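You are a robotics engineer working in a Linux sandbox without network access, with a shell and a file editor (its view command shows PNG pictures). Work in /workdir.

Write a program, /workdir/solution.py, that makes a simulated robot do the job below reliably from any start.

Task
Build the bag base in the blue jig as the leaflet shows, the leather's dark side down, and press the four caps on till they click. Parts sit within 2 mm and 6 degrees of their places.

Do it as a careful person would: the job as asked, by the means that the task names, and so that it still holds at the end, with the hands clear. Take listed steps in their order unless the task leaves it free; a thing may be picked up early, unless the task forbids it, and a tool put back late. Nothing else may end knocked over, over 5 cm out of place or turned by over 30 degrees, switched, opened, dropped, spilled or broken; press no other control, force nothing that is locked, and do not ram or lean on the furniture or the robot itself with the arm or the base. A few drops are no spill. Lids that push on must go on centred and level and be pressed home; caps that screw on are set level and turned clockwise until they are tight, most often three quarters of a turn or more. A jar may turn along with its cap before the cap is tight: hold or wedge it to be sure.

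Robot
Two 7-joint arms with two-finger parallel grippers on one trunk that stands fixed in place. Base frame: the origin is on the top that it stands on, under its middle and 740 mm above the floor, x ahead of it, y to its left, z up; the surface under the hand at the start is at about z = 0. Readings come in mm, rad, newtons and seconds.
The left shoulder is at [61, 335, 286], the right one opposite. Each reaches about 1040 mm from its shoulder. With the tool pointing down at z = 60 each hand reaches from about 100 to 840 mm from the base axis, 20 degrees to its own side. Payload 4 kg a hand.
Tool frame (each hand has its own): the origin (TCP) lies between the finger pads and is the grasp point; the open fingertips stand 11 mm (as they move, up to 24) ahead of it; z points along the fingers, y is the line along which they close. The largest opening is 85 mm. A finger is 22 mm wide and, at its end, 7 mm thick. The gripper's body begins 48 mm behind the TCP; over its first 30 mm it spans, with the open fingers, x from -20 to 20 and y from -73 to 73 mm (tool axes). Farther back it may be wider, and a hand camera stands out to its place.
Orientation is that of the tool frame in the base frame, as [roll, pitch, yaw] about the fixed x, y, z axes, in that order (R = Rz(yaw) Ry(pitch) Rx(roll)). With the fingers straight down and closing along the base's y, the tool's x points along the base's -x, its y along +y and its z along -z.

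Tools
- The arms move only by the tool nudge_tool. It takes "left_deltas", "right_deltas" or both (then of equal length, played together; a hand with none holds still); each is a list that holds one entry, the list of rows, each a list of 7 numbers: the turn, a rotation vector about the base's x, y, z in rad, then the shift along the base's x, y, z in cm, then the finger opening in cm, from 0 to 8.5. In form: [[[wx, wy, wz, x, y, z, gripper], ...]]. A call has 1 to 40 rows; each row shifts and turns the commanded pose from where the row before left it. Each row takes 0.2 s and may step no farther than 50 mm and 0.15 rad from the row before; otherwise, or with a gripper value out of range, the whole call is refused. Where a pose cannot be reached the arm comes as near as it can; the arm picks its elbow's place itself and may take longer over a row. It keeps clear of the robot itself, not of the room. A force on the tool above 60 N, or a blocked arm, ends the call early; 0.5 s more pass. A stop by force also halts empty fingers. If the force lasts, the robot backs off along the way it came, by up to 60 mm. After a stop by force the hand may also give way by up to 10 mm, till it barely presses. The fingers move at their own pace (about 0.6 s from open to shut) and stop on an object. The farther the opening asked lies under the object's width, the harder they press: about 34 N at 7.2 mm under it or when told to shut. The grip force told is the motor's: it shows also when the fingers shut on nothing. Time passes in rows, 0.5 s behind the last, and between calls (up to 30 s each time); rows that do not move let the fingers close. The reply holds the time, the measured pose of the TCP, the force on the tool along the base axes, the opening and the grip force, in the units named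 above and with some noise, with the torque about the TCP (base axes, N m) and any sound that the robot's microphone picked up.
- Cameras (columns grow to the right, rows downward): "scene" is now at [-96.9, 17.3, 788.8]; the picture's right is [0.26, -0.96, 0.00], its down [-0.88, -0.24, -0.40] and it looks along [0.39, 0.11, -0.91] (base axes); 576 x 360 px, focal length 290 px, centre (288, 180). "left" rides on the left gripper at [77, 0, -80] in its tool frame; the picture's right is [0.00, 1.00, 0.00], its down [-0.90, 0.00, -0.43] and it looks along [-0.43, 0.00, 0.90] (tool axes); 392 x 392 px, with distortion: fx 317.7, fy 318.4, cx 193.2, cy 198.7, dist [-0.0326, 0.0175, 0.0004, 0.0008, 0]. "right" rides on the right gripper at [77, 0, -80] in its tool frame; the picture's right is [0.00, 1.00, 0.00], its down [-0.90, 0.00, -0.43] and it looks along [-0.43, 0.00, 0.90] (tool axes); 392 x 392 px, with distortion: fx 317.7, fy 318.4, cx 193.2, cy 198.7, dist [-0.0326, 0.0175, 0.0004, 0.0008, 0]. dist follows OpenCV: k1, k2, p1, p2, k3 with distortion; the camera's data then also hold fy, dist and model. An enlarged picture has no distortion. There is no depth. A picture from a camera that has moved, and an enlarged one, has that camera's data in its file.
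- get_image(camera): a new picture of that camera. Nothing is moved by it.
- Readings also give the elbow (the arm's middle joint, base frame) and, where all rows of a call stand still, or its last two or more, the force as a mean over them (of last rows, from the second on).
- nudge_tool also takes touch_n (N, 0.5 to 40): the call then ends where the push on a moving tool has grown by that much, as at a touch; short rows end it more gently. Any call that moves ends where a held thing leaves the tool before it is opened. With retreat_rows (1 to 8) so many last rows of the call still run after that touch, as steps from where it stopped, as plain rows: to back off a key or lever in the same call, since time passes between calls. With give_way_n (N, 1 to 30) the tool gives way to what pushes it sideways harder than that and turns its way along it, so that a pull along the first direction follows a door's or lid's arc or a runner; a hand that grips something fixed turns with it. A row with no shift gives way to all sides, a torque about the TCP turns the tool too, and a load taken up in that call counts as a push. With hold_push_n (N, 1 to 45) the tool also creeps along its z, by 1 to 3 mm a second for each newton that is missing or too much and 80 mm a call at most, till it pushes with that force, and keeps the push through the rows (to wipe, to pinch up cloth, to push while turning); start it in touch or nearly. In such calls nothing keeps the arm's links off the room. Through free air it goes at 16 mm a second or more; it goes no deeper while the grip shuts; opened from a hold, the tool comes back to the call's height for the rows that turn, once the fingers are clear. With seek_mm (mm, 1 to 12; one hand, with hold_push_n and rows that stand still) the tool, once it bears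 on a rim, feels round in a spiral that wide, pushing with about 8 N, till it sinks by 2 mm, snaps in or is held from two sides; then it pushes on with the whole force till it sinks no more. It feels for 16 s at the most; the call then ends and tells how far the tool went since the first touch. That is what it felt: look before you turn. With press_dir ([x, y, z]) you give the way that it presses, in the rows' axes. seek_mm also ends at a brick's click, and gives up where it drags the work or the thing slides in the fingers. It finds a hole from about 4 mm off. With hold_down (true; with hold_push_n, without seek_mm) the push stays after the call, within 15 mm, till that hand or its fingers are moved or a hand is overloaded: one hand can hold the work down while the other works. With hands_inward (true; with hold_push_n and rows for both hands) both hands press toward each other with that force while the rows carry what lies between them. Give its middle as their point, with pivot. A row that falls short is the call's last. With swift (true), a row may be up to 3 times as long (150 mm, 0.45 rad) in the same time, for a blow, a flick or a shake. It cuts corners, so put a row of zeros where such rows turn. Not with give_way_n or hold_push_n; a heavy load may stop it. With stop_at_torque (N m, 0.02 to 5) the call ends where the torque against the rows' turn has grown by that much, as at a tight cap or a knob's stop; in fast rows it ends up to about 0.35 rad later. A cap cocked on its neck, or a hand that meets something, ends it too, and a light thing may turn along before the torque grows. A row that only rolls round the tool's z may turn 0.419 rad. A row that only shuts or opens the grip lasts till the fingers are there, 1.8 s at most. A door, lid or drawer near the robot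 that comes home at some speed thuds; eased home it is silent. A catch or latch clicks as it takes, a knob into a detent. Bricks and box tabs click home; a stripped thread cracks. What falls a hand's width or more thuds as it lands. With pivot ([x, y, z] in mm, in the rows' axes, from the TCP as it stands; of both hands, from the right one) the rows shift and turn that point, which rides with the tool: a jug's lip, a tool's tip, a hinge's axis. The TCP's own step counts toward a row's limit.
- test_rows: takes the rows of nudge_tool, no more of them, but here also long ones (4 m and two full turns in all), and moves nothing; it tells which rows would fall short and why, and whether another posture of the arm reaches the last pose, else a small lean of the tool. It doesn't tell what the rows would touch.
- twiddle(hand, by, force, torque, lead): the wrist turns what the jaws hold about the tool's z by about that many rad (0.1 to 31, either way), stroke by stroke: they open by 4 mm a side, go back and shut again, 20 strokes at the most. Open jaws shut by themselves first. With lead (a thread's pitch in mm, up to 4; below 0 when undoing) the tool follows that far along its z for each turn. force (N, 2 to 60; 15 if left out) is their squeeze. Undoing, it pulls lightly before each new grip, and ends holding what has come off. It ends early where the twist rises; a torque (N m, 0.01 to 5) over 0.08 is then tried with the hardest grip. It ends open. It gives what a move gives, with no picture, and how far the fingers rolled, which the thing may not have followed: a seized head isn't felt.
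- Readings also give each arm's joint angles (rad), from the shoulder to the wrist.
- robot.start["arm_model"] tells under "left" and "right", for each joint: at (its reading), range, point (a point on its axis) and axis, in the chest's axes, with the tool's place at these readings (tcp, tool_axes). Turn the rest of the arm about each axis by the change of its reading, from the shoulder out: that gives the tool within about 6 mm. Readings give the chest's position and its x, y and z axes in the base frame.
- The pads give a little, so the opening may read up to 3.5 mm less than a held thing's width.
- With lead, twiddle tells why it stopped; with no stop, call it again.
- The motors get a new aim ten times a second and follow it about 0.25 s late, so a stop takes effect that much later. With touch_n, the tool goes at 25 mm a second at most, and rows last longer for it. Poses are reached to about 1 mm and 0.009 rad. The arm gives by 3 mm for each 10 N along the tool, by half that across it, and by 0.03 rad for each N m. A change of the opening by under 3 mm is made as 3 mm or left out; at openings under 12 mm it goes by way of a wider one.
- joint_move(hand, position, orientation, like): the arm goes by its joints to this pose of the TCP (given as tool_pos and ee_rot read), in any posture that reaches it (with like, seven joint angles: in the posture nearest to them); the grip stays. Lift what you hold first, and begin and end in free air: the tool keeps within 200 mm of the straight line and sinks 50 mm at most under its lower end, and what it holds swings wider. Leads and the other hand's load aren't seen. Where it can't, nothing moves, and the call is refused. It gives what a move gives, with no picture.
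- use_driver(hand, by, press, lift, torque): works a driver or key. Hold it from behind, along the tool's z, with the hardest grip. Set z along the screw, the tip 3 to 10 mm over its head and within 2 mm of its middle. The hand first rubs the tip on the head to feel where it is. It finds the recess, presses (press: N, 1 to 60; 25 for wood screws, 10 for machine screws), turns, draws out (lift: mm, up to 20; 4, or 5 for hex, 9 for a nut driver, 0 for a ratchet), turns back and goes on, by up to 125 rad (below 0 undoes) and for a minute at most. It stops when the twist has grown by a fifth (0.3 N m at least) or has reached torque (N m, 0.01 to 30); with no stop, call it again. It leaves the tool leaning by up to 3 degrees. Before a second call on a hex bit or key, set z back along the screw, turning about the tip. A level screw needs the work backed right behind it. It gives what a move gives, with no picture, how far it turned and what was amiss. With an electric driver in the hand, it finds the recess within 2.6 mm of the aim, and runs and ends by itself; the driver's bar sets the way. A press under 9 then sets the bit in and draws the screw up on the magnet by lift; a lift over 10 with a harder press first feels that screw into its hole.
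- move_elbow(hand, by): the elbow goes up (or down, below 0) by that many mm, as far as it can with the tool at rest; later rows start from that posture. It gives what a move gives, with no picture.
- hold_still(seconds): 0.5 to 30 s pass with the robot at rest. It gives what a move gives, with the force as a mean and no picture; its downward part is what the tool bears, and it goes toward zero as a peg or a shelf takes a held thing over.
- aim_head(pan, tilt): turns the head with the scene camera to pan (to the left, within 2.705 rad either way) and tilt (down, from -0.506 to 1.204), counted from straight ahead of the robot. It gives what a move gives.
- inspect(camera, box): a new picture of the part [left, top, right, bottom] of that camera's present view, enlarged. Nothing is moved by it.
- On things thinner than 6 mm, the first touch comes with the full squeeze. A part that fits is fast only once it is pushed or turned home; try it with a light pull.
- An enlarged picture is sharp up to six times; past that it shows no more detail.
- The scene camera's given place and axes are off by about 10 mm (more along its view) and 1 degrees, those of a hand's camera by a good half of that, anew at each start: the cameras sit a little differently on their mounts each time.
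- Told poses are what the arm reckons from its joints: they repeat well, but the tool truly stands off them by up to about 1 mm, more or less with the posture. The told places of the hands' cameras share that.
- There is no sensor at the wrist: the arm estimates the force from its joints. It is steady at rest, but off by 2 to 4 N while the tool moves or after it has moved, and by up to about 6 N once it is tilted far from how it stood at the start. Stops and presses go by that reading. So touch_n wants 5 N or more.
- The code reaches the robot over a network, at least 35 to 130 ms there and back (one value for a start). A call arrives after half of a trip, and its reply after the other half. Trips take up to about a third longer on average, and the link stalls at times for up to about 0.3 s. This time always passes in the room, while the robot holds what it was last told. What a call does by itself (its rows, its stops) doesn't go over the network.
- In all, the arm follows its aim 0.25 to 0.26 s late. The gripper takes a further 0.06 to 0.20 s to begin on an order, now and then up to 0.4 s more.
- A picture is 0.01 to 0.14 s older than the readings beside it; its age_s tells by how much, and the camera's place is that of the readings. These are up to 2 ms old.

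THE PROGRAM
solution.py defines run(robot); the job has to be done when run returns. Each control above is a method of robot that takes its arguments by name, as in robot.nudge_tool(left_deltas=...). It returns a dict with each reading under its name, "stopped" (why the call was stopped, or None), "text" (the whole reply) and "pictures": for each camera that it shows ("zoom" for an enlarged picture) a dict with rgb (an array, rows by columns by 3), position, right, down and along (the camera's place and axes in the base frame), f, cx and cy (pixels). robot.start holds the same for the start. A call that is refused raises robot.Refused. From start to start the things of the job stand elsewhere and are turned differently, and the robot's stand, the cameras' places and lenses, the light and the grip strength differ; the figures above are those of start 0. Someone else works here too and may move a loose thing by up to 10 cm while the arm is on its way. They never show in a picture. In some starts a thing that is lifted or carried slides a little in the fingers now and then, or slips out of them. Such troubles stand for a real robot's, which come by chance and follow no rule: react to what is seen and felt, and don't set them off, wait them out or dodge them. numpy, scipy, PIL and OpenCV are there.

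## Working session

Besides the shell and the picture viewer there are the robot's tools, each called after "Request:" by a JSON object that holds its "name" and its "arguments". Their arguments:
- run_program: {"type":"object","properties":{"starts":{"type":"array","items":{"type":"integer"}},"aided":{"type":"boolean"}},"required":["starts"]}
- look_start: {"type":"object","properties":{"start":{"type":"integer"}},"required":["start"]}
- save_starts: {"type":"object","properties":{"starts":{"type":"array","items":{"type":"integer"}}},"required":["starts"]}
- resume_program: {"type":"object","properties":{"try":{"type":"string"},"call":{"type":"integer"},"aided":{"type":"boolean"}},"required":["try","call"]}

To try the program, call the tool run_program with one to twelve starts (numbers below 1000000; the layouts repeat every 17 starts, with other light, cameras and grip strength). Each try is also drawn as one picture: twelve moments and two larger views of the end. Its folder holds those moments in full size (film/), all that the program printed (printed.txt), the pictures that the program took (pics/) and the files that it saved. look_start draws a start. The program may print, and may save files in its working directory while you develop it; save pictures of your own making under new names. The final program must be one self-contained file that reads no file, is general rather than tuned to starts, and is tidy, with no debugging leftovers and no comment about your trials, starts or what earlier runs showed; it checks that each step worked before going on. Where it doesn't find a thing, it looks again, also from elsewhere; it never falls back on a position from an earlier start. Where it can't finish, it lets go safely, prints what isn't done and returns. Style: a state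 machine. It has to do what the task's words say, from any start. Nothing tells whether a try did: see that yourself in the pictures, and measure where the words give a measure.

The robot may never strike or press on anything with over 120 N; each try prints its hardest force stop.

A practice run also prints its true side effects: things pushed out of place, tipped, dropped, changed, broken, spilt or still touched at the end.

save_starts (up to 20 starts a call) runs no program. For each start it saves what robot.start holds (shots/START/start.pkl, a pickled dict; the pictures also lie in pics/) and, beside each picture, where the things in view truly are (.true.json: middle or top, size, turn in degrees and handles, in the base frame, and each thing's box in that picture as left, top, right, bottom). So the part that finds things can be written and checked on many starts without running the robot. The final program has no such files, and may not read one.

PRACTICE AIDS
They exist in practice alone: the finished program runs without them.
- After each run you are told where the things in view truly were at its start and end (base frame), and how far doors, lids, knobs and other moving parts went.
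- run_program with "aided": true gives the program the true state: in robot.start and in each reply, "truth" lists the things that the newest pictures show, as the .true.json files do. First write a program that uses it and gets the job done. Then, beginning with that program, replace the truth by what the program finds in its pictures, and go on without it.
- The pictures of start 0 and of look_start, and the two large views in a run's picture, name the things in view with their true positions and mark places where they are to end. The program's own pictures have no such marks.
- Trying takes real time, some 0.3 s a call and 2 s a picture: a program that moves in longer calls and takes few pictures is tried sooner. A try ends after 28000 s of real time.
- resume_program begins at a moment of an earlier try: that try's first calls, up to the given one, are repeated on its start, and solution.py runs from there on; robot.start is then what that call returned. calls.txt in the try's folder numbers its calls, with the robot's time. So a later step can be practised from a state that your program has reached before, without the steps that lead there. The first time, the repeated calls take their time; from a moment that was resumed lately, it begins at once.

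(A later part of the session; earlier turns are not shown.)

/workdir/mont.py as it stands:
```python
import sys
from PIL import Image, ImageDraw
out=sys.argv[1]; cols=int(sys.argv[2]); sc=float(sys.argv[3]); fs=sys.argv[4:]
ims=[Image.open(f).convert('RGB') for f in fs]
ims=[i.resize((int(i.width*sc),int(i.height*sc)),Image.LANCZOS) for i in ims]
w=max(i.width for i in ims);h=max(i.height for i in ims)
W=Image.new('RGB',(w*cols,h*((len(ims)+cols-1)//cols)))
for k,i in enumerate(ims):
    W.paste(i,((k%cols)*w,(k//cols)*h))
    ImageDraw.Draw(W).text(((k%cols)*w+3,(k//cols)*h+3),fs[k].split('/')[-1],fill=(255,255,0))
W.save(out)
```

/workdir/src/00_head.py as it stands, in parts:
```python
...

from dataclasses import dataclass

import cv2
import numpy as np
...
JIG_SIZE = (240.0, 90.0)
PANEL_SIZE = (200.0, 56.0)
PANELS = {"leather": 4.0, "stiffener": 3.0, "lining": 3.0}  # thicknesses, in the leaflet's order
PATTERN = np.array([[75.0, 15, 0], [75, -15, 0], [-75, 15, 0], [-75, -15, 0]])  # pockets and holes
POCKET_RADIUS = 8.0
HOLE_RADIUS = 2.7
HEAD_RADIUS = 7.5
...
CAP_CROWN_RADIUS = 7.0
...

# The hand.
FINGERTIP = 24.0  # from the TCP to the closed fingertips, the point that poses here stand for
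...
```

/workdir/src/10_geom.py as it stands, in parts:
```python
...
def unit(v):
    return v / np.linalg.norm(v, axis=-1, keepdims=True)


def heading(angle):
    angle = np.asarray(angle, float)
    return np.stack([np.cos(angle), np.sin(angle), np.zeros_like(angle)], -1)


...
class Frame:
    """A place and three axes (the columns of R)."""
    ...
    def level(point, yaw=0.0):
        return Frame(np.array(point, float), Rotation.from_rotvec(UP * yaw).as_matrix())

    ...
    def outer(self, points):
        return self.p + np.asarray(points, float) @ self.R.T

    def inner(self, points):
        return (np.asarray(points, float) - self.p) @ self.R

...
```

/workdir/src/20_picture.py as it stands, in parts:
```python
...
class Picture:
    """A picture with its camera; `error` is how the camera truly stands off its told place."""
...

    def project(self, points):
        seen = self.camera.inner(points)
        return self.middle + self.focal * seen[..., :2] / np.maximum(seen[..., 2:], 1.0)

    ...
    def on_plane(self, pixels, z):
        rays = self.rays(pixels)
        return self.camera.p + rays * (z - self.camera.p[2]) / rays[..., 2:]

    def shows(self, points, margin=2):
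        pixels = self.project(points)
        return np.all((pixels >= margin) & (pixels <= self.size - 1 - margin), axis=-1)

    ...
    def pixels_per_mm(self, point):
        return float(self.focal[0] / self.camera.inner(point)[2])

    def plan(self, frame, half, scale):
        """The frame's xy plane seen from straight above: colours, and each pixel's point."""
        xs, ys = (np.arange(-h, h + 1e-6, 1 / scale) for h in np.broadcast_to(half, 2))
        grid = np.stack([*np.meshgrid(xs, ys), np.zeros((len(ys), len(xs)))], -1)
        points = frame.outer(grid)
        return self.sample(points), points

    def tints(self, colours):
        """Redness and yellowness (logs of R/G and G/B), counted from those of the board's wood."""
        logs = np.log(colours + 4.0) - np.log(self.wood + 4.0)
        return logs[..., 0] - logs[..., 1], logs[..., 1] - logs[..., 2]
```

View /tmp/a.png

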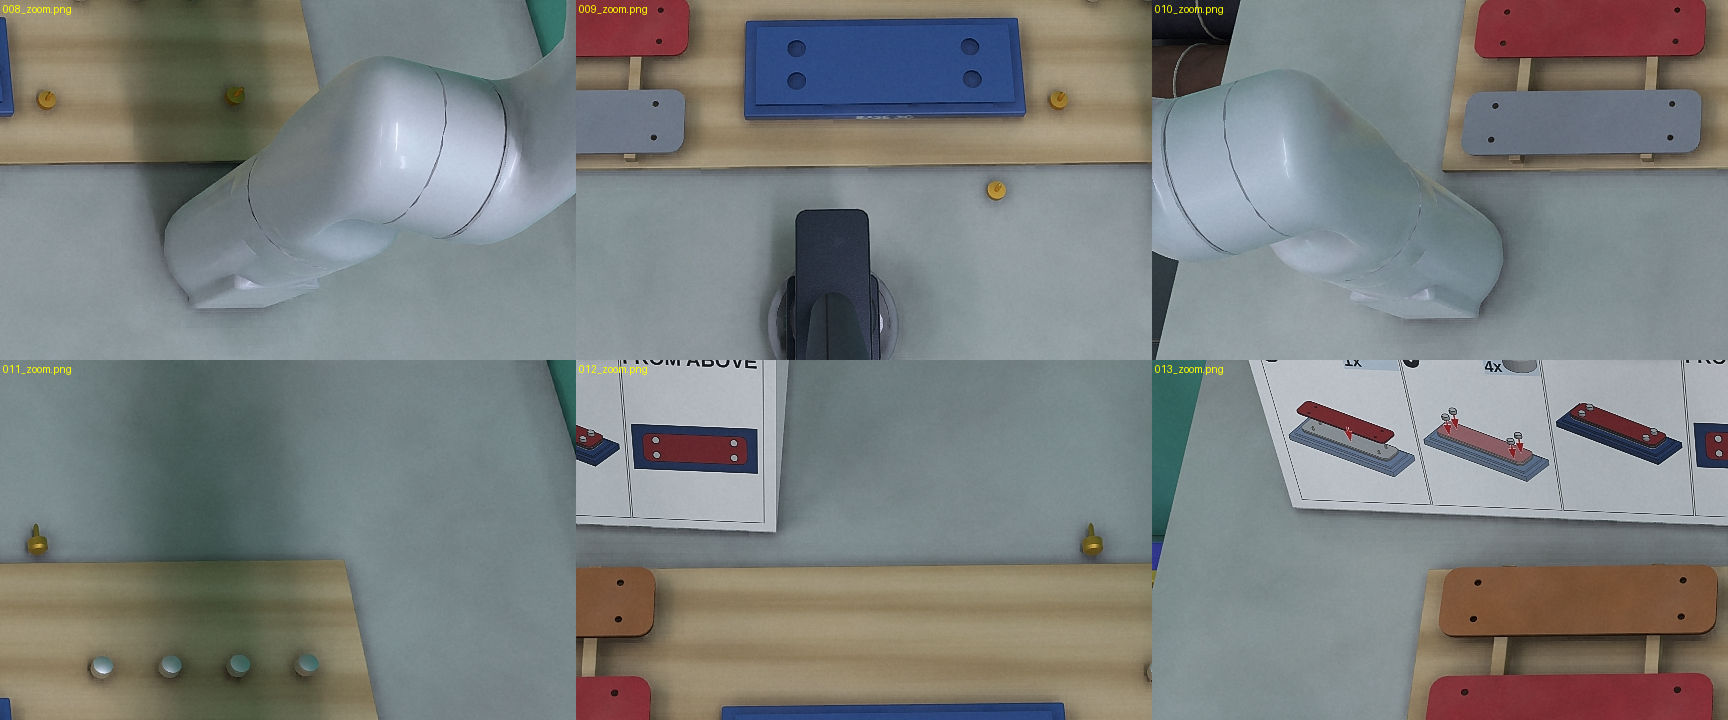

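View /tmp/b.png

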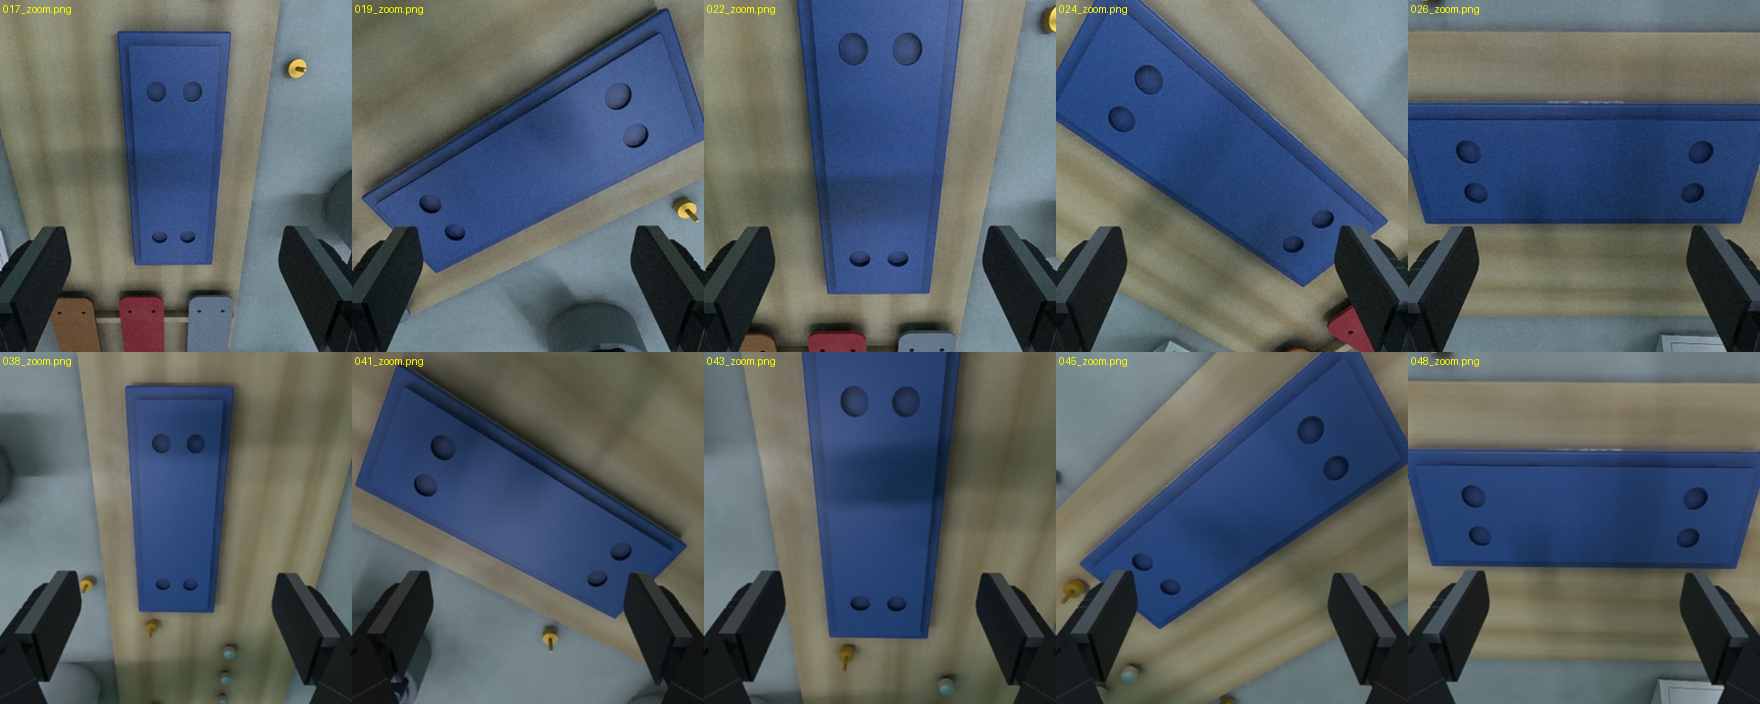

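View /workdir/runs/010_start1/pics/007_scene.png

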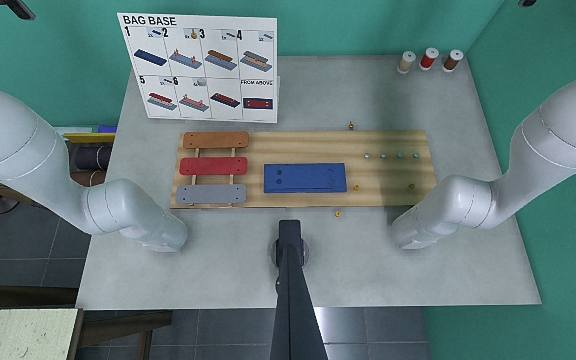

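```bash
cd /workdir && python mont.py /tmp/a.png 3 1 $(for s in 2 7 9 10 14 1; do echo runs/010_start$s/pics/007_scene.png; done) && python mont.py /tmp/b.png 5 0.9 $(for s in 2 7 9 10 14; do ls runs/010_start$s/pics/*_zoom.png | sed -n 8p; done) $(for s in 2 7 9 10 14; do ls runs/010_start$s/pics/*_zoom.png | sed -n 13p; done); cat shots/3/pics/000_scene.true.json | head -60
```

```text
{"time_s": 0.0, "things": [{"name": "brown leather panel", "centre": [348.0, 323.0, 23.0], "size": [200.0, 56.0, 4.0], "yaw": -90.0, "tilt": 0, "foot_top_z": [21.0, 25.0], "box": [175, 145, 230, 159]}, {"name": "grey stiffener panel", "centre": [172.0, 323.0, 23.0], "size": [200.0, 56.0, 3.0], "yaw": -90.0, "tilt": 0, "foot_top_z": [21.0, 24.0], "box": [168, 188, 226, 204]}, {"name": "red lining panel", "centre": [260.0, 323.0, 23.0], "size": [200.0, 56.0, 3.0], "yaw": -90.0, "tilt": 0, "foot_top_z": [21.0, 24.0], "box": [171, 166, 228, 181]}, {"name": "brass bag foot", "centre": [410.0, -148.0, 7.0], "size": [15.0, 15.0, 24.0], "yaw": 84.0, "tilt": 90, "foot_top_z": [-3.0, 18.0]}, {"name": "bag base leaflet", "centre": [553.0, 330.0, 133.0], "size": [420.0, 193.0, 265.0], "yaw": -94.0, "tilt": 0, "foot_top_z": [0.0, 265.0], "box": [123, 42, 262, 133]}, {"name": "bag base board", "centre": [260.0, 53.0, 11.0], "size": [780.0, 250.0, 21.0], "yaw": -90.0, "tilt": 0, "foot_top_z": [0.0, 21.0], "box": [166, 144, 387, 208]}, {"name": "blue base jig", "centre": [220.0, 53.0, 19.0], "size": [240.0, 90.0, 19.0], "yaw": -90.0, "tilt": 0, "foot_top_z": [9.0, 28.0], "box": [240, 171, 309, 196]}, {"name": "thread spool", "centre": [635.0, -307.0, 32.0], "size": [42.0, 42.0, 64.0], "yaw": -90.0, "tilt": 0, "foot_top_z": [0.0, 65.0], "box": [355, 80, 369, 99]}, {"name": "thread spool", "centre": [650.0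, -387.0, 32.0], "size": [42.0, 42.0, 64.0], "yaw": -90.0, "tilt": 0, "foot_top_z": [0.0, 65.0], "box": [372, 77, 388, 96]}]}Traceback (most recent call last):
  File "/workdir/mont.py", line 4, in <module>
    ims=[Image.open(f).convert('RGB') for f in fs]
         ~~~~~~~~~~^^^
    fp = builtins.open(filename, "rb")
FileNotFoundError: [Errno 2] No such file or directory: 'runs/010_start9/pics/007_scene.png'
```

View /tmp/a.png

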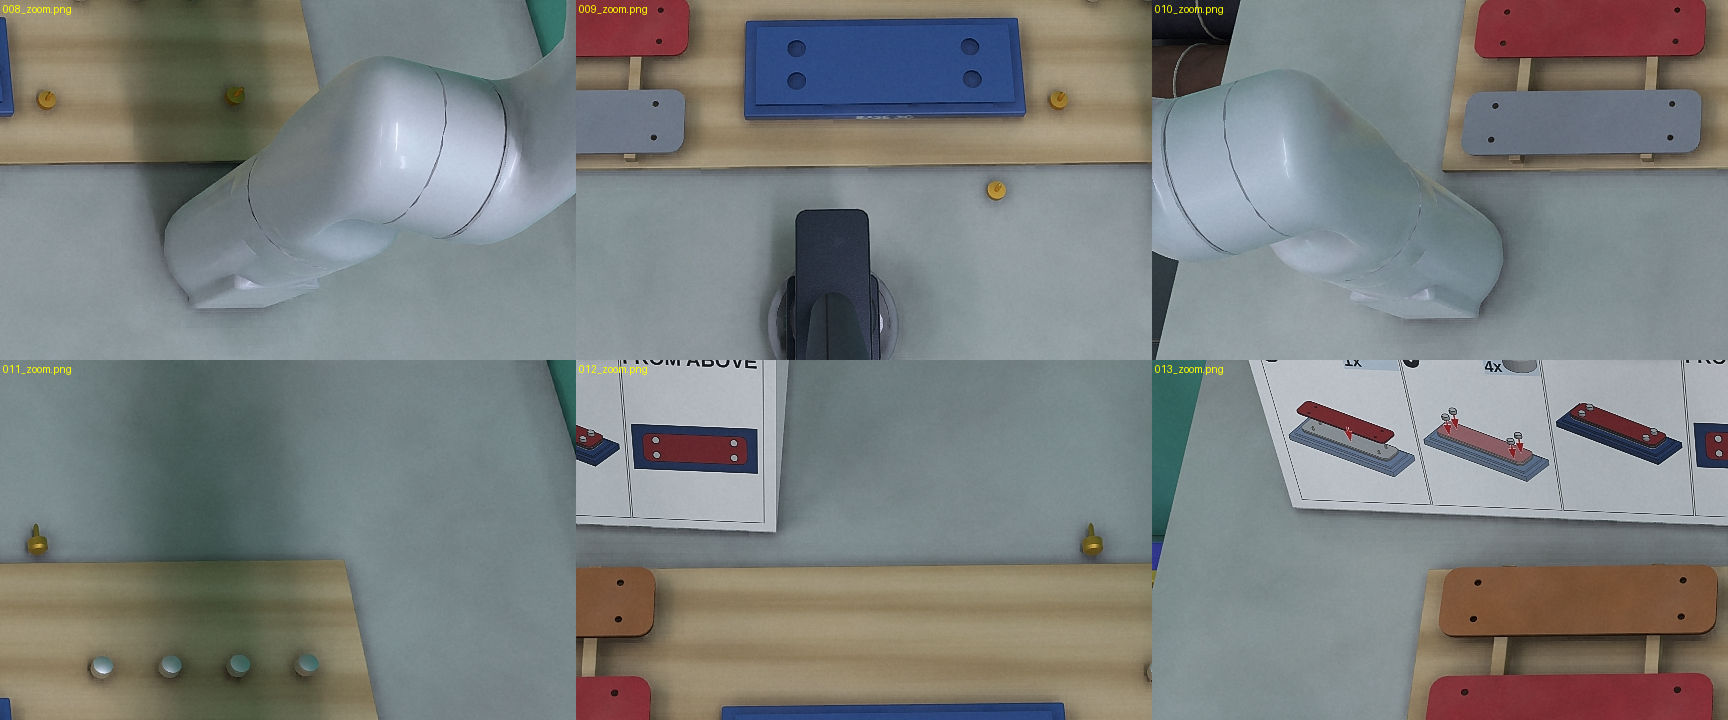

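View /tmp/b.png

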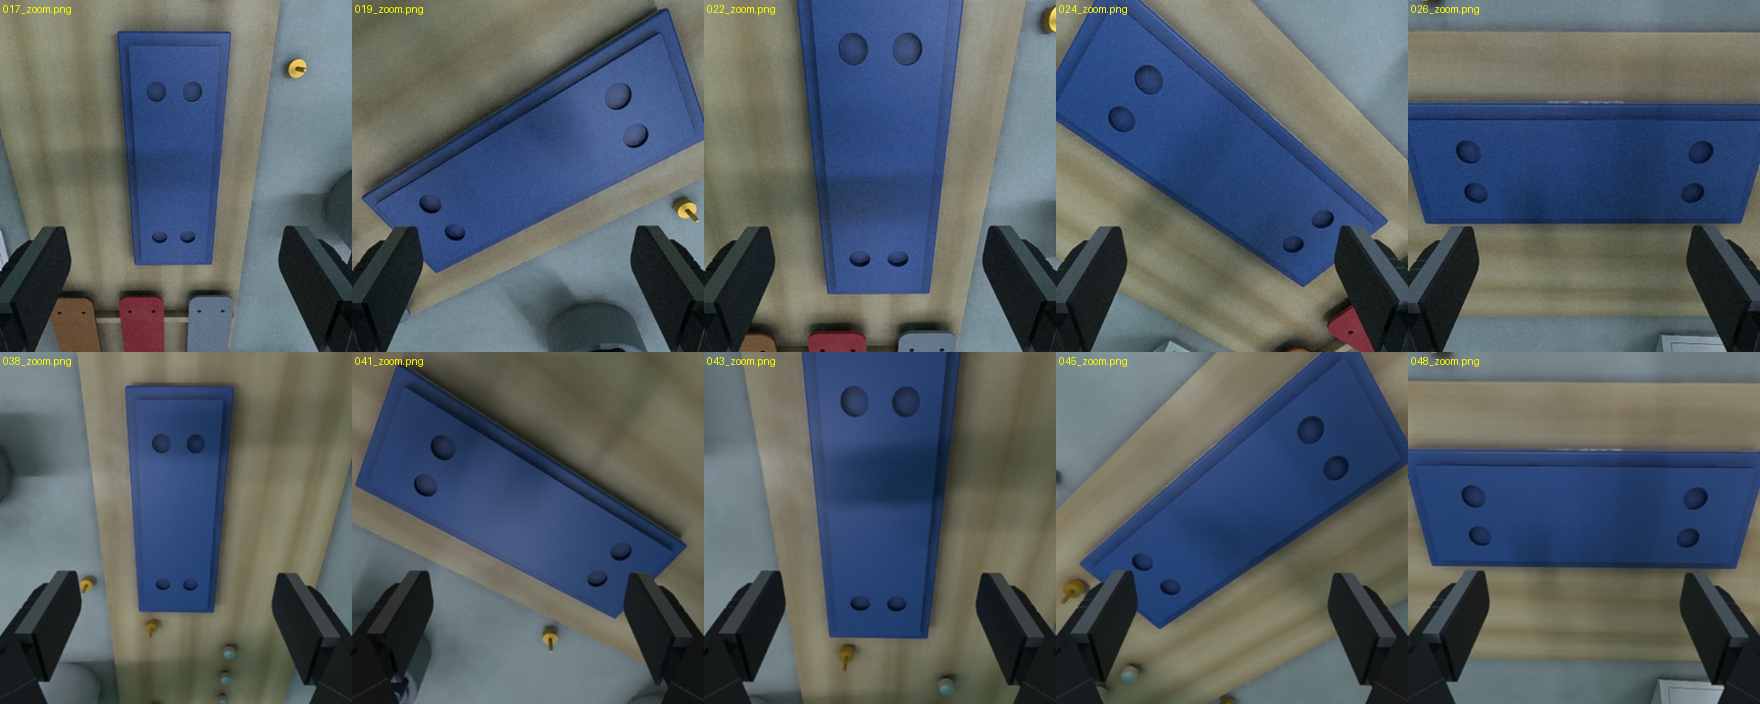

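```bash
cd /workdir && python mont.py /tmp/a.png 4 0.8 $(for s in 2 7 9 10 14; do ls runs/010_start$s/pics/*_scene.png | tail -1; done) $(for s in 2 7 9 10 14; do ls runs/010_start$s/pics/*_zoom.png | sed -n 8p; done)
```

```text
(no output)
```

View /tmp/a.png

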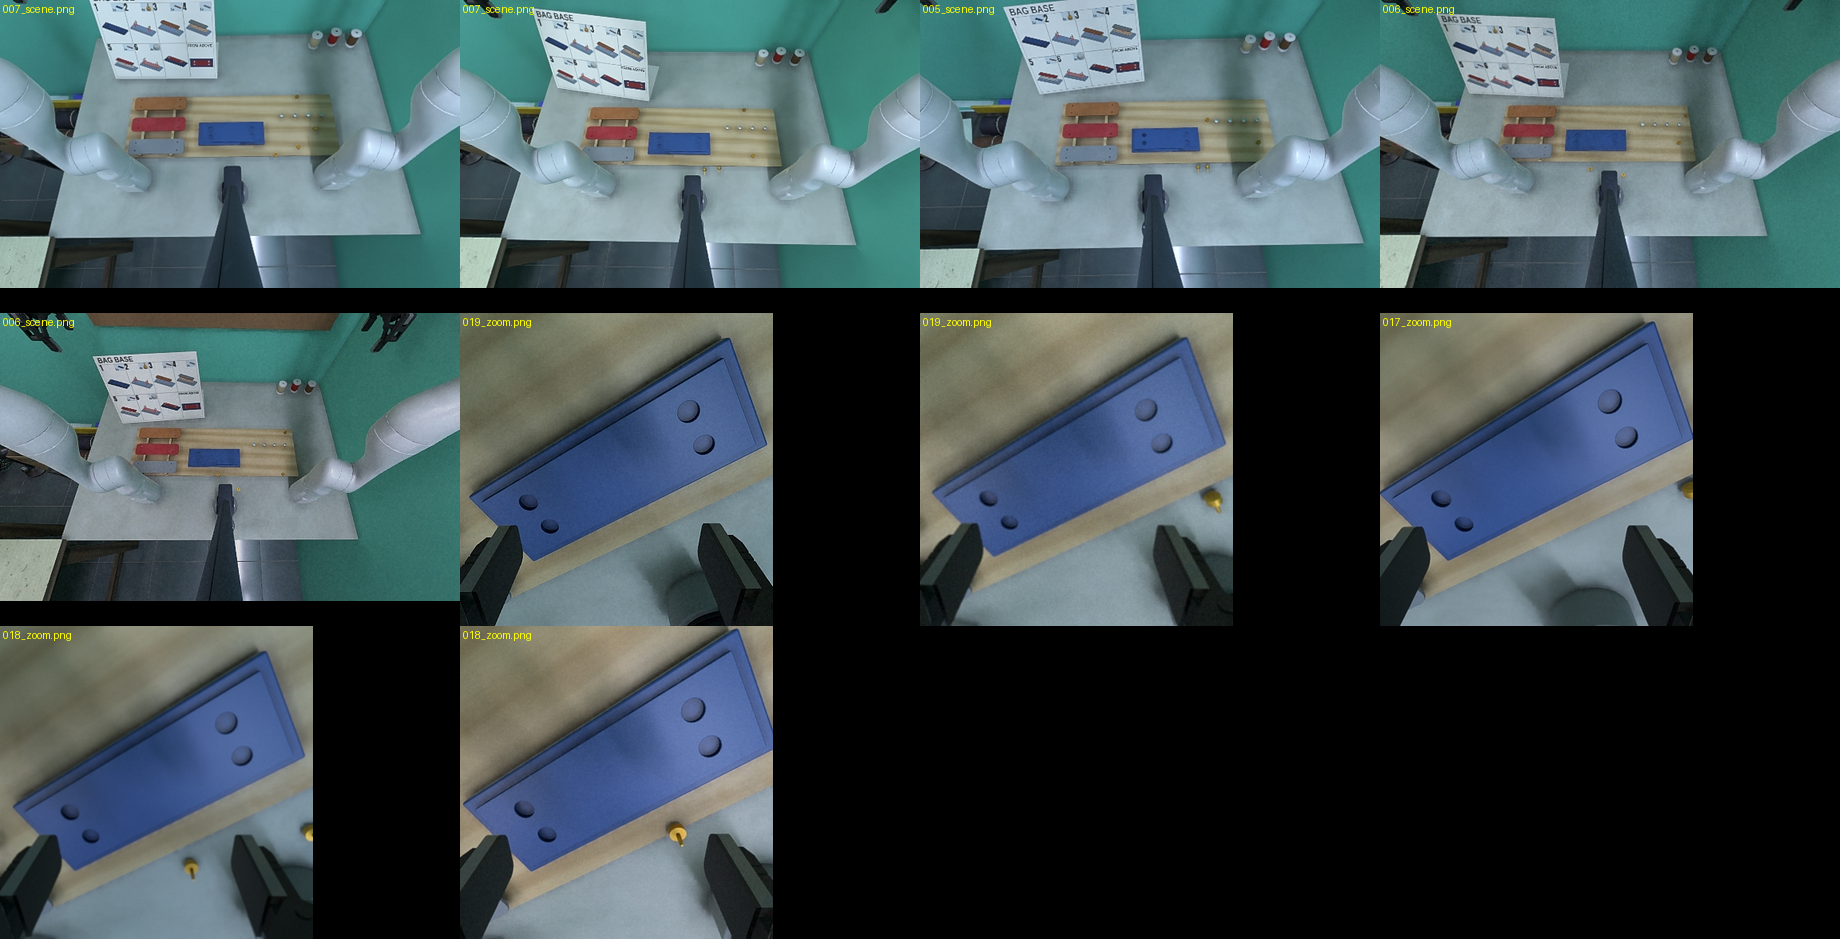

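```bash
cd /workdir && cat > dev.py <<'EOF'
import glob, json, pickle, numpy as np, cv2
from PIL import Image
np.set_printoptions(precision=2,suppress=True,linewidth=200)
exec(''.join(open(f).read() for f in sorted(glob.glob('/workdir/src/[0-3]*.py'))))
def mk(t,error=np.zeros(6),wood=np.ones(3)):
    rgb,p,R,f,m=t
    return Picture(dict(rgb=rgb,position=p,right=R[:,0],down=R[:,1],along=R[:,2],f=f[0],fy=f[1],cx=m[0]+.5,cy=m[1]+.5),error,wood)
def load(f,error=np.zeros(6),wood=np.ones(3)):
    d=json.load(open(f.replace('.png','.json'))); d['rgb']=np.array(Image.open(f).convert('RGB')); return Picture(d,error,wood)
def save(f,im): Image.fromarray(np.clip(im,0,255).astype(np.uint8)).save(f)
EOF
cat runs/010_start1/pics/008_zoom.json; echo; ls runs/007_start3 runs/008_start3 runs/008_start3/pics runs/007_start3/pics | tr '\n' ' '
cat > t1.py <<'EOF'
from dev import *
for s,yJ in ((1,-47),(2,3),(7,53),(9,-47),(10,53),(14,53)):
    D=pickle.load(open(f'runs/010_start{s}/data.pkl','rb')); P=[mk(t) for t in D['scene'][1:]]
    def col(pt,h=(6,30)):
        best=max(P,key=lambda p:np.min(np.r_[p.project(pt),p.size-p.project(pt)]))
        return np.median(best.plan(Frame.level(pt),h,1)[0].reshape(-1,3),0),best
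    w=col([330,yJ,9],(30,80))[0]
    out=f'{s} wood {w} '
    for n,pt in dict(jig=[220,yJ,28],leather=[348,yJ+270,25],red=[260,yJ+270,24],grey=[172,yJ+250,24],table=[450,-150,0],table2=[60,150,0],wood2=[200,yJ-230,9]).items():
        c,b=col(pt); b.wood=w; out+=f'{n} {np.array(b.tints(c))} L{c.mean()/w.mean():.2f} '
    print(out)
EOF
python t1.py
```

```text
{"position": [-97.0, -0.0, 781.6], "right": [-0.0006, -1.0, 0.0], "down": [-0.9323, 0.0005, -0.3616], "along": [0.3616, -0.0002, -0.9323], "f": 986.1, "cx": -185.8, "cy": 74.7, "age_s": 0.024}
runs/007_start3: calls.txt film film.png g0.pkl g0.png g1.pkl g1.png g2.pkl g2.png h-1.2.pkl h-1.2.png h0.6.pkl h0.6.png h0.pkl h0.png h1.2.pkl h1.2.png h1.8.pkl h1.8.png pics printed.txt solution.py  runs/007_start3/pics: 000_left.json 000_left.png 000_right.json 000_right.png 000_scene.json 000_scene.png 048_zoom.json 048_zoom.png 051_zoom.json 051_zoom.png 054_zoom.json 054_zoom.png 060_zoom.json 060_zoom.png 067_zoom.json 067_zoom.png 073_zoom.json 073_zoom.png 080_zoom.json 080_zoom.png 087_zoom.json 087_zoom.png  runs/008_start3: calls.txt film film.png g0.pkl g0.png g1.pkl g1.png g2.pkl g2.png g3.pkl g3.png g4.pkl g4.png g5.pkl g5.png g6.pkl g6.png g7.pkl g7.png g8.pkl g8.png g9.pkl g9.png pics printed.txt solution.py  runs/008_start3/pics: 000_left.json 000_left.png 000_right.json 000_right.png 000_scene.json 000_scene.png 034_zoom.json 034_zoom.png 038_zoom.json 038_zoom.png 044_zoom.json 044_zoom.png 048_zoom.json 048_zoom.png 052_zoom.json 052_zoom.png 055_zoom.json 055_zoom.png 059_zoom.json 059_zoom.png 071_zoom.json 071_zoom.png 075_left.json 075_left.png 081_left.json 081_left.png 1 wood [153.2  141.5  112.41] jig [-0.53 -0.76] L0.62 leather [0.26 0.14] L0.64 red [ 0.87 -0.35] L0.55 grey [-0.16 -0.33] L0.85 table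 [-0.19 -0.24] L0.99 table2 [-0.17 -0.24] L1.01 wood2 [-0.07  0.  ] L0.69 
2 wood [144.14 142.12 117.18] jig [-0.54 -0.75] L0.64 leather [0.28 0.16] L0.66 red [ 0.84 -0.34] L0.56 grey [-0.18 -0.32] L0.85 table [-0.19 -0.24] L1.03 table2 [-0.18 -0.23] L1.06 wood2 [0.03 0.03] L0.91 
7 wood [148.06 146.01 116.99] jig [-0.53 -0.75] L0.62 leather [0.29 0.15] L0.70 red [ 0.87 -0.35] L0.61 grey [-0.17 -0.33] L0.89 table [-0.19 -0.23] L1.02 table2 [-0.18 -0.24] L1.01 wood2 [-0.01 -0.03] L1.07 
9 wood [143.02 140.38 114.97] jig [-0.54 -0.77] L0.67 leather [0.28 0.16] L0.65 red [ 0.87 -0.36] L0.56 grey [-0.18 -0.34] L0.89 table [-0.19 -0.25] L1.03 table2 [-0.18 -0.25] L1.04 wood2 [-0.02 -0.03] L0.95 
10 wood [135.4  130.25 103.94] jig [-0.54 -0.77] L0.62 leather [0.3  0.16] L0.68 red [ 0.9  -0.36] L0.59 grey [-0.17 -0.34] L0.89 table [-0.21 -0.25] L1.04 table2 [-0.18 -0.26] L1.05 wood2 [-0.02 -0.06] L1.14 
14 wood [134.92 124.45  99.86] jig [-0.53 -0.77] L0.60 leather [0.29 0.16] L0.67 red [ 0.88 -0.34] L0.58 grey [-0.16 -0.32] L0.86 table [-0.21 -0.24] L1.00 table2 [-0.16 -0.25] L1.04 wood2 [-0. -0.] L1.00 
```

```bash
cd /workdir && python mont.py /tmp/a.png 5 0.9 runs/007_start3/g{0,1,2}.png runs/008_start3/g{1,2,3,4,5,6,8}.png
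```

```text
(no output)
```

View /tmp/a.png

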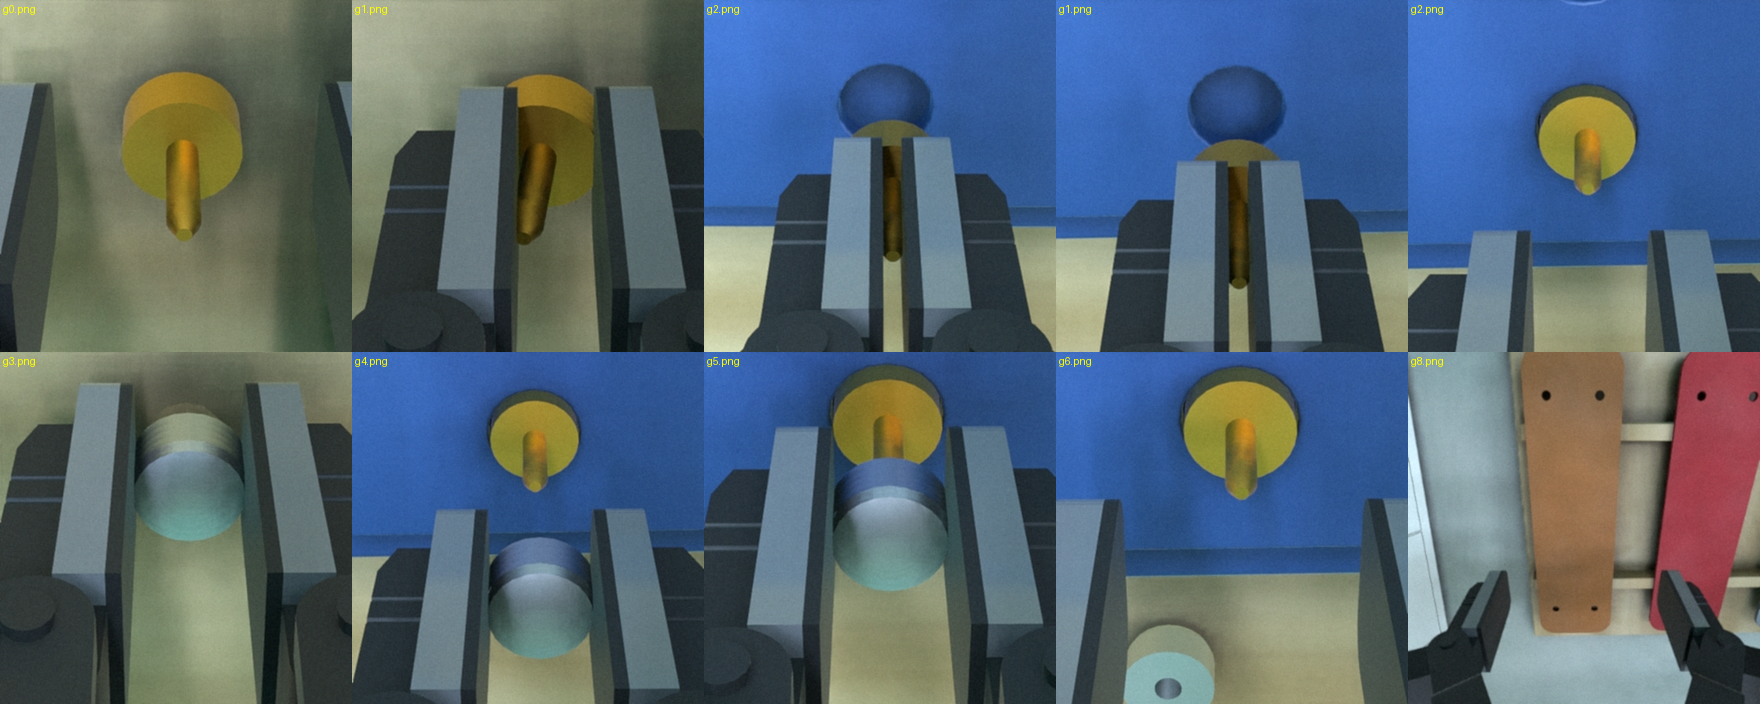

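```bash
cd /workdir && cat > src/22_find.py <<'EOF'
# ---------------------------------------------------------------- finding things roughly

def likeness(picture, colours, kind):
    """From 0 to 1: how well the colours agree with those of this kind of thing."""
    red, yellow = picture.tints(colours)
    if kind == "foot":
        return np.clip((yellow - BRASS_YELLOWNESS) * 8 + 0.5, 0, 1) * (red < 0.6)
    own_red, own_yellow, red_spread, yellow_spread = TINTS[kind]
    return np.exp(-(((red - own_red) / red_spread) ** 2 + ((yellow - own_yellow) / yellow_spread) ** 2) ** 2)


def likeness_plan(pictures, kind, middle, half, scale):
    """The likeness over a level patch, put together from the pictures, and each pixel's point."""
    total, count = 0.0, 0.0
    for picture in pictures:
        colours, points = picture.plan(Frame.level(middle), half, scale)
        shown = picture.shows(points)
        total = total + shown * likeness(picture, colours, kind)
        count = count + shown
    return (total / np.maximum(count, 1)).astype(np.float32), points


def find_slab(pictures, kind, middle, half):
    """The frame of the jig or of a panel, from its colour and size; None where it isn't seen."""
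    length, width = JIG_SIZE if kind == "jig" else PANEL_SIZE
    scale, border = 0.5, 8.0
    plan, points = likeness_plan(pictures, kind, middle, half, scale)
    reach = int((np.hypot(length, width) / 2 + border) * scale)
    xs, ys = np.meshgrid(*[np.arange(-reach, reach + 1) / scale] * 2)

    def best_place(yaw):
        beyond = np.maximum(np.abs(xs * np.cos(yaw) + ys * np.sin(yaw)) - length / 2,
                            np.abs(ys * np.cos(yaw) - xs * np.sin(yaw)) - width / 2)
        inside = np.clip(0.5 - beyond * scale, 0, 1)
        around = np.clip(0.5 - (beyond - border) * scale, 0, 1) - inside
        pattern = (inside / inside.sum() - around / around.sum()).astype(np.float32)
        _, score, _, (column, row) = cv2.minMaxLoc(cv2.filter2D(plan, -1, pattern, borderType=cv2.BORDER_CONSTANT))
        return score, yaw, row, column

    yaw = max(map(best_place, np.arange(0, np.pi, 0.1)))[1]
    score, yaw, row, column = max(map(best_place, yaw + np.linspace(-0.07, 0.07, 11)))
    return Frame.level(points[row, column], yaw % np.pi) if score > 0.45 else None


def ring(inner, outer):
    radii = np.hypot(*np.meshgrid(*[np.arange(-outer, outer + 1)] * 2))
    pattern = ((radii >= inner) & (radii <= outer)).astype(np.float32)
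    return pattern / pattern.sum()


def find_small(picture, kind, middle, half):
    """Places that may hold a foot or a cap, each with a score from 0 to 1."""
    colours, points = picture.plan(Frame.level(middle), half, 1.0)
    brass = likeness(picture, colours, "foot").astype(np.float32)
    if kind == "foot":
        standing_out = brass
    else:
        ground = cv2.medianBlur(colours.astype(np.uint8), 41).astype(np.float32)
        ratios = np.log(colours + 8) - np.log(ground + 8)
        contrast = np.abs(ratios.mean(-1)) + 3 * ratios.std(-1)
        standing_out = np.clip(contrast / 0.25 - 0.3, 0, 1) - 4 * cv2.dilate(brass, np.ones((3, 3)))
    clutter = cv2.filter2D(np.maximum(standing_out, 0), -1, ring(14, 19))
    score = cv2.filter2D(standing_out, -1, ring(0, 7)) - clutter
    score = cv2.GaussianBlur(score, (0, 0), 1.5) * picture.shows(points, 8 * picture.pixels_per_mm(middle))
    peaks = (score > 0.25) & (score == cv2.dilate(score, np.ones((17, 17))))
    return list(zip(score[peaks], points[peaks]))


def learn_wood(pictures, jig):
    """The colour of the board round the jig, as this camera gives it."""
    samples = []
    for picture in pictures:
        colours, points = picture.plan(jig, np.array(JIG_SIZE) / 2 + 30, 0.5)
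        beside = np.any(np.abs(jig.inner(points)[..., :2]) > np.array(JIG_SIZE) / 2 + 10, axis=-1)
        samples.append(colours[beside & picture.shows(points) & (colours.max(-1) < 250)])
    return np.median(np.concatenate(samples), axis=0)


EOF
cat > src/24_fit.py <<'EOF'
# ---------------------------------------------------------------- measuring things finely

@dataclass
class Outline:
    """Points on a thing's edges, in its own frame, with counterclockwise tangents.

    `contrast` weighs the colours' change outward across the edge; None takes any change.
    """
    points: np.ndarray
    tangents: np.ndarray
    contrast: tuple = None

    def __add__(self, other):
        return Outline(np.vstack([self.points, other.points]), np.vstack([self.tangents, other.tangents]),
                       self.contrast)

    def only(self, chosen):
        return Outline(self.points[chosen], self.tangents[chosen], self.contrast)

    def seen(self, picture, frame):
        """The points' pixels and outward directions in the picture."""
        pixels = picture.project(frame.outer(self.points))
        along = unit(picture.project(frame.outer(self.points + 0.1 * self.tangents)) - pixels)
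        return pixels, along[:, ::-1] * [-1, 1]

    def strength(self, slopes):
        return np.linalg.norm(slopes, axis=-1) if self.contrast is None else slopes @ np.float32(self.contrast)


def circles(middles, radius, contrast=None, count=48):
    angles = np.arange(count) * 2 * np.pi / count
    middles = np.reshape(middles, (-1, 1, 3))
    return Outline((middles + radius * heading(angles)).reshape(-1, 3),
                   np.tile(heading(angles + np.pi / 2), (len(middles), 1)), contrast)


def panel_outline():
    """The holes and the straight edges of a panel's upper face."""
    outline = circles(PATTERN, HOLE_RADIUS, count=24)
    for quarter in range(4):
        outward, along = heading(quarter * np.pi / 2), heading((quarter + 1) * np.pi / 2)
        distance, half = PANEL_SIZE[quarter % 2] / 2, PANEL_SIZE[1 - quarter % 2] / 2 - PANEL_CORNER
        steps = np.arange(-half, half, 2.5)[:, None]
        outline += Outline(outward * distance + along * steps, along + 0 * steps)
    return outline


POCKET = circles(np.zeros(3), POCKET_RADIUS, contrast=(0.3, 0.5, 0.8))
HEAD = circles(np.zeros(3), HEAD_RADIUS)
CROWN = circles(np.zeros(3), CAP_CROWN_RADIUS)
PANEL = panel_outline()


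def match(picture, frame, outline, reach):
    """The frame, shifted in its plane by up to `reach`, at which the picture shows the outline best."""
    scale = picture.pixels_per_mm(frame.p)
    shrink = min(1.0, 4.0 / scale)
    span = int(reach * scale * shrink) + 1
    slopes = [cv2.resize(s, None, fx=shrink, fy=shrink, interpolation=cv2.INTER_AREA) for s in picture.slopes]
    soft = 2 * np.median(np.hypot(*slopes)) + 0.5
    damping = np.sqrt((slopes[0] ** 2 + slopes[1] ** 2).sum(-1, keepdims=True)) + 2 * soft
    across, down = (np.pad(s / damping, ((2 * span,) * 2, (2 * span,) * 2, (0, 0))) for s in slopes)
    pixels, normals = outline.seen(picture, frame)
    score = np.zeros((2 * span + 1,) * 2, np.float32)
    for (x, y), (nx, ny) in zip(np.rint((pixels + 0.5) * shrink - 0.5).astype(int) + span, np.float32(normals)):
        window = np.s_[max(y, 0):y + 2 * span + 1, max(x, 0):x + 2 * span + 1]
        if across[window].shape[:2] == score.shape:
            strength = outline.strength(across[window] * nx + down[window] * ny)
            score += strength * np.abs(strength)
    shift = (np.array(cv2.minMaxLoc(score)[3]) - span) / shrink
    return Frame(picture.on_plane(picture.project(frame.p) + shift, frame.p[2]), frame.R)


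def trace(picture, frame, outline, width):
    """Looks across each point of the outline for the strongest edge within `width`.

    Gives the points in view, the edges' pixels, their normals, and which edges run the outline's way.
    """
    outline = outline.only(picture.shows(frame.outer(outline.points), 4))
    if not len(outline.points):
        return outline.points, np.zeros((0, 2)), np.zeros((0, 2)), np.zeros(0, bool)
    pixels, normals = outline.seen(picture, frame)
    steps = np.linspace(-1, 1, 33) * max(width * picture.pixels_per_mm(frame.p), 2.5)
    grid = np.float32(pixels[:, None] + steps[:, None] * normals[:, None])
    across, down = (cv2.remap(s, grid[..., 0], grid[..., 1], cv2.INTER_CUBIC) for s in picture.slopes)
    nx, ny = normals.T[..., None, None]
    strength = outline.strength(across * nx + down * ny)
    each, best = np.arange(len(pixels)), np.argmax(strength[:, 1:-1], axis=1) + 1
    before, peak, after = (strength[each, best + k] for k in (-1, 0, 1))
    between = np.clip((after - before) / (2 * np.maximum(2 * peak - before - after, 1e-6)), -1, 1)
    offsets = steps[best] + between * (steps[1] - steps[0])
    aligned = peak > 2 * np.abs(outline.strength(down * nx - across * ny)[each, best])
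    return outline.points, pixels + offsets[:, None] * normals, normals, aligned


def fit(pictures, frame, outline, free, widths=(1.5, 0.7, 0.6)):
    """Fits the outline to the pictures' edges; `free` names the ways it may move, from "xyzuvw" (shifts, turns).

    Gives the frame and the share of the outline that the pictures bear out.
    """
    axes = np.diag([1, 1, 1] + [1 / np.abs(outline.points).max()] * 3)[["xyzuvw".index(way) for way in free]]
    scales = [picture.pixels_per_mm(frame.p) for picture in pictures]

    def misses(step):
        moved = frame.moved(step @ axes)
        return np.concatenate([np.sum((picture.project(moved.outer(points)) - edges) * normals, -1) / max(scale * 0.2, 0.8)
                               for picture, scale, (points, edges, normals, _) in zip(pictures, scales, traces)])

    for width in widths:
        traces = [trace(picture, frame, outline, width) for picture in pictures]
        aligned = np.concatenate([traced[3] for traced in traces])
        if aligned.sum() < 12:
            return frame, 0.0
        step = least_squares(lambda s: np.append(misses(s)[aligned], 0.1 * s), np.zeros(len(free)),
                             loss="cauchy", f_scale=max(0.6, width / 2), max_nfev=30).x
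        support = float(np.mean(aligned & (np.abs(misses(step)) < 1)))
        frame = frame.moved(step @ axes)
    return frame, support


def locate(picture, frame, outline, reach, free="xy"):
    return fit([picture], match(picture, frame, outline, reach), outline, free)


EOF
python - <<'EOF'
import re
p='/workdir/src/00_head.py'; s=open(p).read()
s=s.replace('from dataclasses import dataclass\n','from dataclasses import dataclass\nfrom functools import cached_property\n')
s=s.replace('PANELS = {','PANEL_CORNER = 13.0\nPANELS = {')
s=s.replace('# The hand.','''# Colours, counted from the board's wood: redness, yellowness, and how far each may stray.
TINTS = {
    "board": (-0.03, 0.0, 0.17, 0.13),
    "jig": (-0.55, -0.75, 0.45, 0.3),
    "leather": (0.3, 0.16, 0.18, 0.17),
    "stiffener": (-0.18, -0.35, 0.16, 0.075),
    "lining": (0.87, -0.35, 0.4, 0.3),
}
BRASS_YELLOWNESS = 0.36

# The hand.''')
open(p,'w').write(s)
p='/workdir/src/20_picture.py'; s=open(p).read()
s=s.replace('''    def project(self''','''    @cached_property
    def slopes(self):
        """The colours' change from pixel to pixel, to the right and downward."""
        smooth = cv2.GaussianBlur(self.rgb, (0, 0), 1.0 if self.focal[0] < 1000 else 1.4)
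        return np.gradient(smooth, axis=1), np.gradient(smooth, axis=0)

    def project(self''')
open(p,'w').write(s)
EOF
cat > t2.py <<'EOF'
from dev import *
import time
ims=[]
for s,yJ in ((1,-47),(2,3),(7,53),(9,-47),(10,53),(14,53)):
    D=pickle.load(open(f'runs/010_start{s}/data.pkl','rb')); P=[mk(t,wood=np.array([1.1,1.05,.85])*130) for t in D['scene'][1:]]
    t0=time.time()
    J=find_slab(P,'jig',(270,-20,24),(250,560)); w=learn_wood(P,J)
    for p in P: p.wood=w
    out=f'{s} {w} jig {J.p} {np.degrees(J.yaw):.1f} '
    for k in PANELS:
        F=find_slab(P,k,(270,-20,24),(250,560)); out+=f'{k} {F.p-J.p} {np.degrees(F.yaw):.1f} ' if F else k+' NONE '
    print(out,time.time()-t0)
    for k in ('foot','cap'):
        c=sorted([x for p in P for x in find_small(p,k,(270,-20,14),(250,560))],key=lambda x:-x[0])
        print('  ',k,' '.join(f'{a:.2f}({b[0]-J.p[0]+220:.0f},{b[1]-J.p[1]+yJ:.0f})' for a,b in c[:16]),len(c))
    ims.append(np.dstack([likeness_plan(P,k,(270,-20,24),(250,560),.5)[0] for k in ('leather','stiffener','foot')])*255)
save('/tmp/a.png',np.hstack(ims))
EOF
python t2.py
```

```text
1 [150.66 136.38 109.16] jig [204. -52.  24.] 90.9 leather [120. 268.   0.] 90.9 stiffener [-48. 260.   0.] 90.9 lining [ 36. 264.   0.] 90.9  1.7906770706176758
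   foot 0.94(197,-343) 0.91(194,-187) 0.91(194,-187) 0.86(393,-188) 0.85(393,-188) 0.81(117,-131) 6
   cap 0.93(214,-117) 0.91(242,-117) 0.91(212,30) 0.88(240,30) 0.80(365,320) 0.79(293,-226) 0.77(96,-271) 0.73(410,42) 0.73(293,-324) 0.72(293,-277) 0.71(134,-318) 0.70(296,-372) 0.69(208,-551) 0.68(459,367) 0.68(373,-406) 0.67(96,23) 212
2 [139.8  136.53 112.37] jig [238.  -6.  24.] 90.9 leather [122. 268.   0.] 90.9 stiffener [-52. 266.   0.] 90.9 lining [ 36. 264.   0.] 90.9  1.6862163543701172
   foot 0.96(242,-304) 0.94(378,-253) 0.92(170,-236) 0.92(170,-236) 0.88(141,-152) 0.85(141,-152) 0.83(241,-304) 7
   cap 0.95(241,80) 0.95(213,-72) 0.95(211,79) 0.93(243,-72) 0.92(241,79) 0.82(367,375) 0.79(96,-283) 0.78(298,-287) 0.76(133,-329) 0.76(241,-71) 0.76(299,-338) 0.76(297,-236) 0.75(296,-186) 0.75(296,-186) 0.71(95,-23) 0.70(182,113) 185
7 [144.   140.81 113.71] jig [200.  42.  24.] 90.1 leather [130. 266.   0.] 89.3 stiffener [-42. 268.   0.] 89.2 lining [ 44. 268.   0.] 89.3  1.665783405303955
   foot 0.94(374,-214) 0.94(374,-214) 0.93(174,-230) 0.93(174,-230) 0.74(124,-98) 0.73(118,-43) 6
   cap 0.96(212,-22) 0.95(214,130) 0.95(214,130) 0.92(243,130) 0.92(242,-23) 0.92(243,130) 0.86(378,424) 0.84(291,-291) 0.79(291,-240) 0.79(91,-287) 0.78(292,-140) 0.77(291,-190) 0.77(291,-189) 0.73(512,522) 0.73(355,216) 0.71(185,165) 206
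9 [142.89 140.27 118.39] jig [216. -56.  24.] 90.9 leather [126. 276.   0.] 91.7 stiffener [-52. 272.   0.] 90.9 lining [ 36. 274.   0.] 90.9  1.712329387664795
   foot 0.96(214,-385) 0.95(305,-208) 0.95(305,-208) 0.76(119,-159) 0.76(121,-191) 0.75(119,-159) 0.75(121,-191) 7
   cap 0.96(214,-126) 0.95(211,30) 0.94(245,-125) 0.93(241,30) 0.88(524,180) 0.86(524,179) 0.80(370,336) 0.79(92,-289) 0.77(301,-241) 0.76(133,-341) 0.73(305,-396) 0.72(261,71) 0.71(130,-145) 0.70(389,-432) 0.70(485,35) 0.69(131,-206) 195
10 [130.56 124.52 101.41] jig [214.  56.  24.] 90.1 leather [130. 270.   0.] 89.3 stiffener [-46. 268.   0.] 90.9 lining [ 42. 270.   0.] 89.3  1.7456183433532715
   foot 0.96(336,-324) 0.93(213,-278) 0.83(105,72) 0.82(82,-54) 4
   cap 0.93(213,-23) 0.90(213,130) 0.89(243,130) 0.88(243,130) 0.87(243,-23) 0.85(213,130) 0.83(377,430) 0.83(294,-289) 0.80(294,-239) 0.78(95,-288) 0.78(294,-139) 0.75(294,-188) 0.75(294,-188) 0.72(60,-541) 0.69(264,167) 0.69(264,167) 209
14 [129.88 118.2   95.03] jig [194.  72.  24.] 90.1 leather [130. 272.   0.] 89.3 stiffener [-44. 270.   0.] 89.3 lining [ 44. 272.   0.] 89.3  1.705432653427124
   foot 0.94(359,-295) 0.91(144,-260) 0.91(144,-260) 0.88(141,34) 0.82(74,-56) 5
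   cap 0.90(213,-21) 0.89(243,132) 0.89(213,132) 0.89(243,132) 0.88(213,132) 0.87(242,-21) 0.85(291,-284) 0.82(378,433) 0.81(291,-234) 0.79(292,-135) 0.79(291,-234) 0.78(95,-284) 0.77(291,-185) 0.74(449,116) 0.71(451,115) 0.70(127,-273) 224
```

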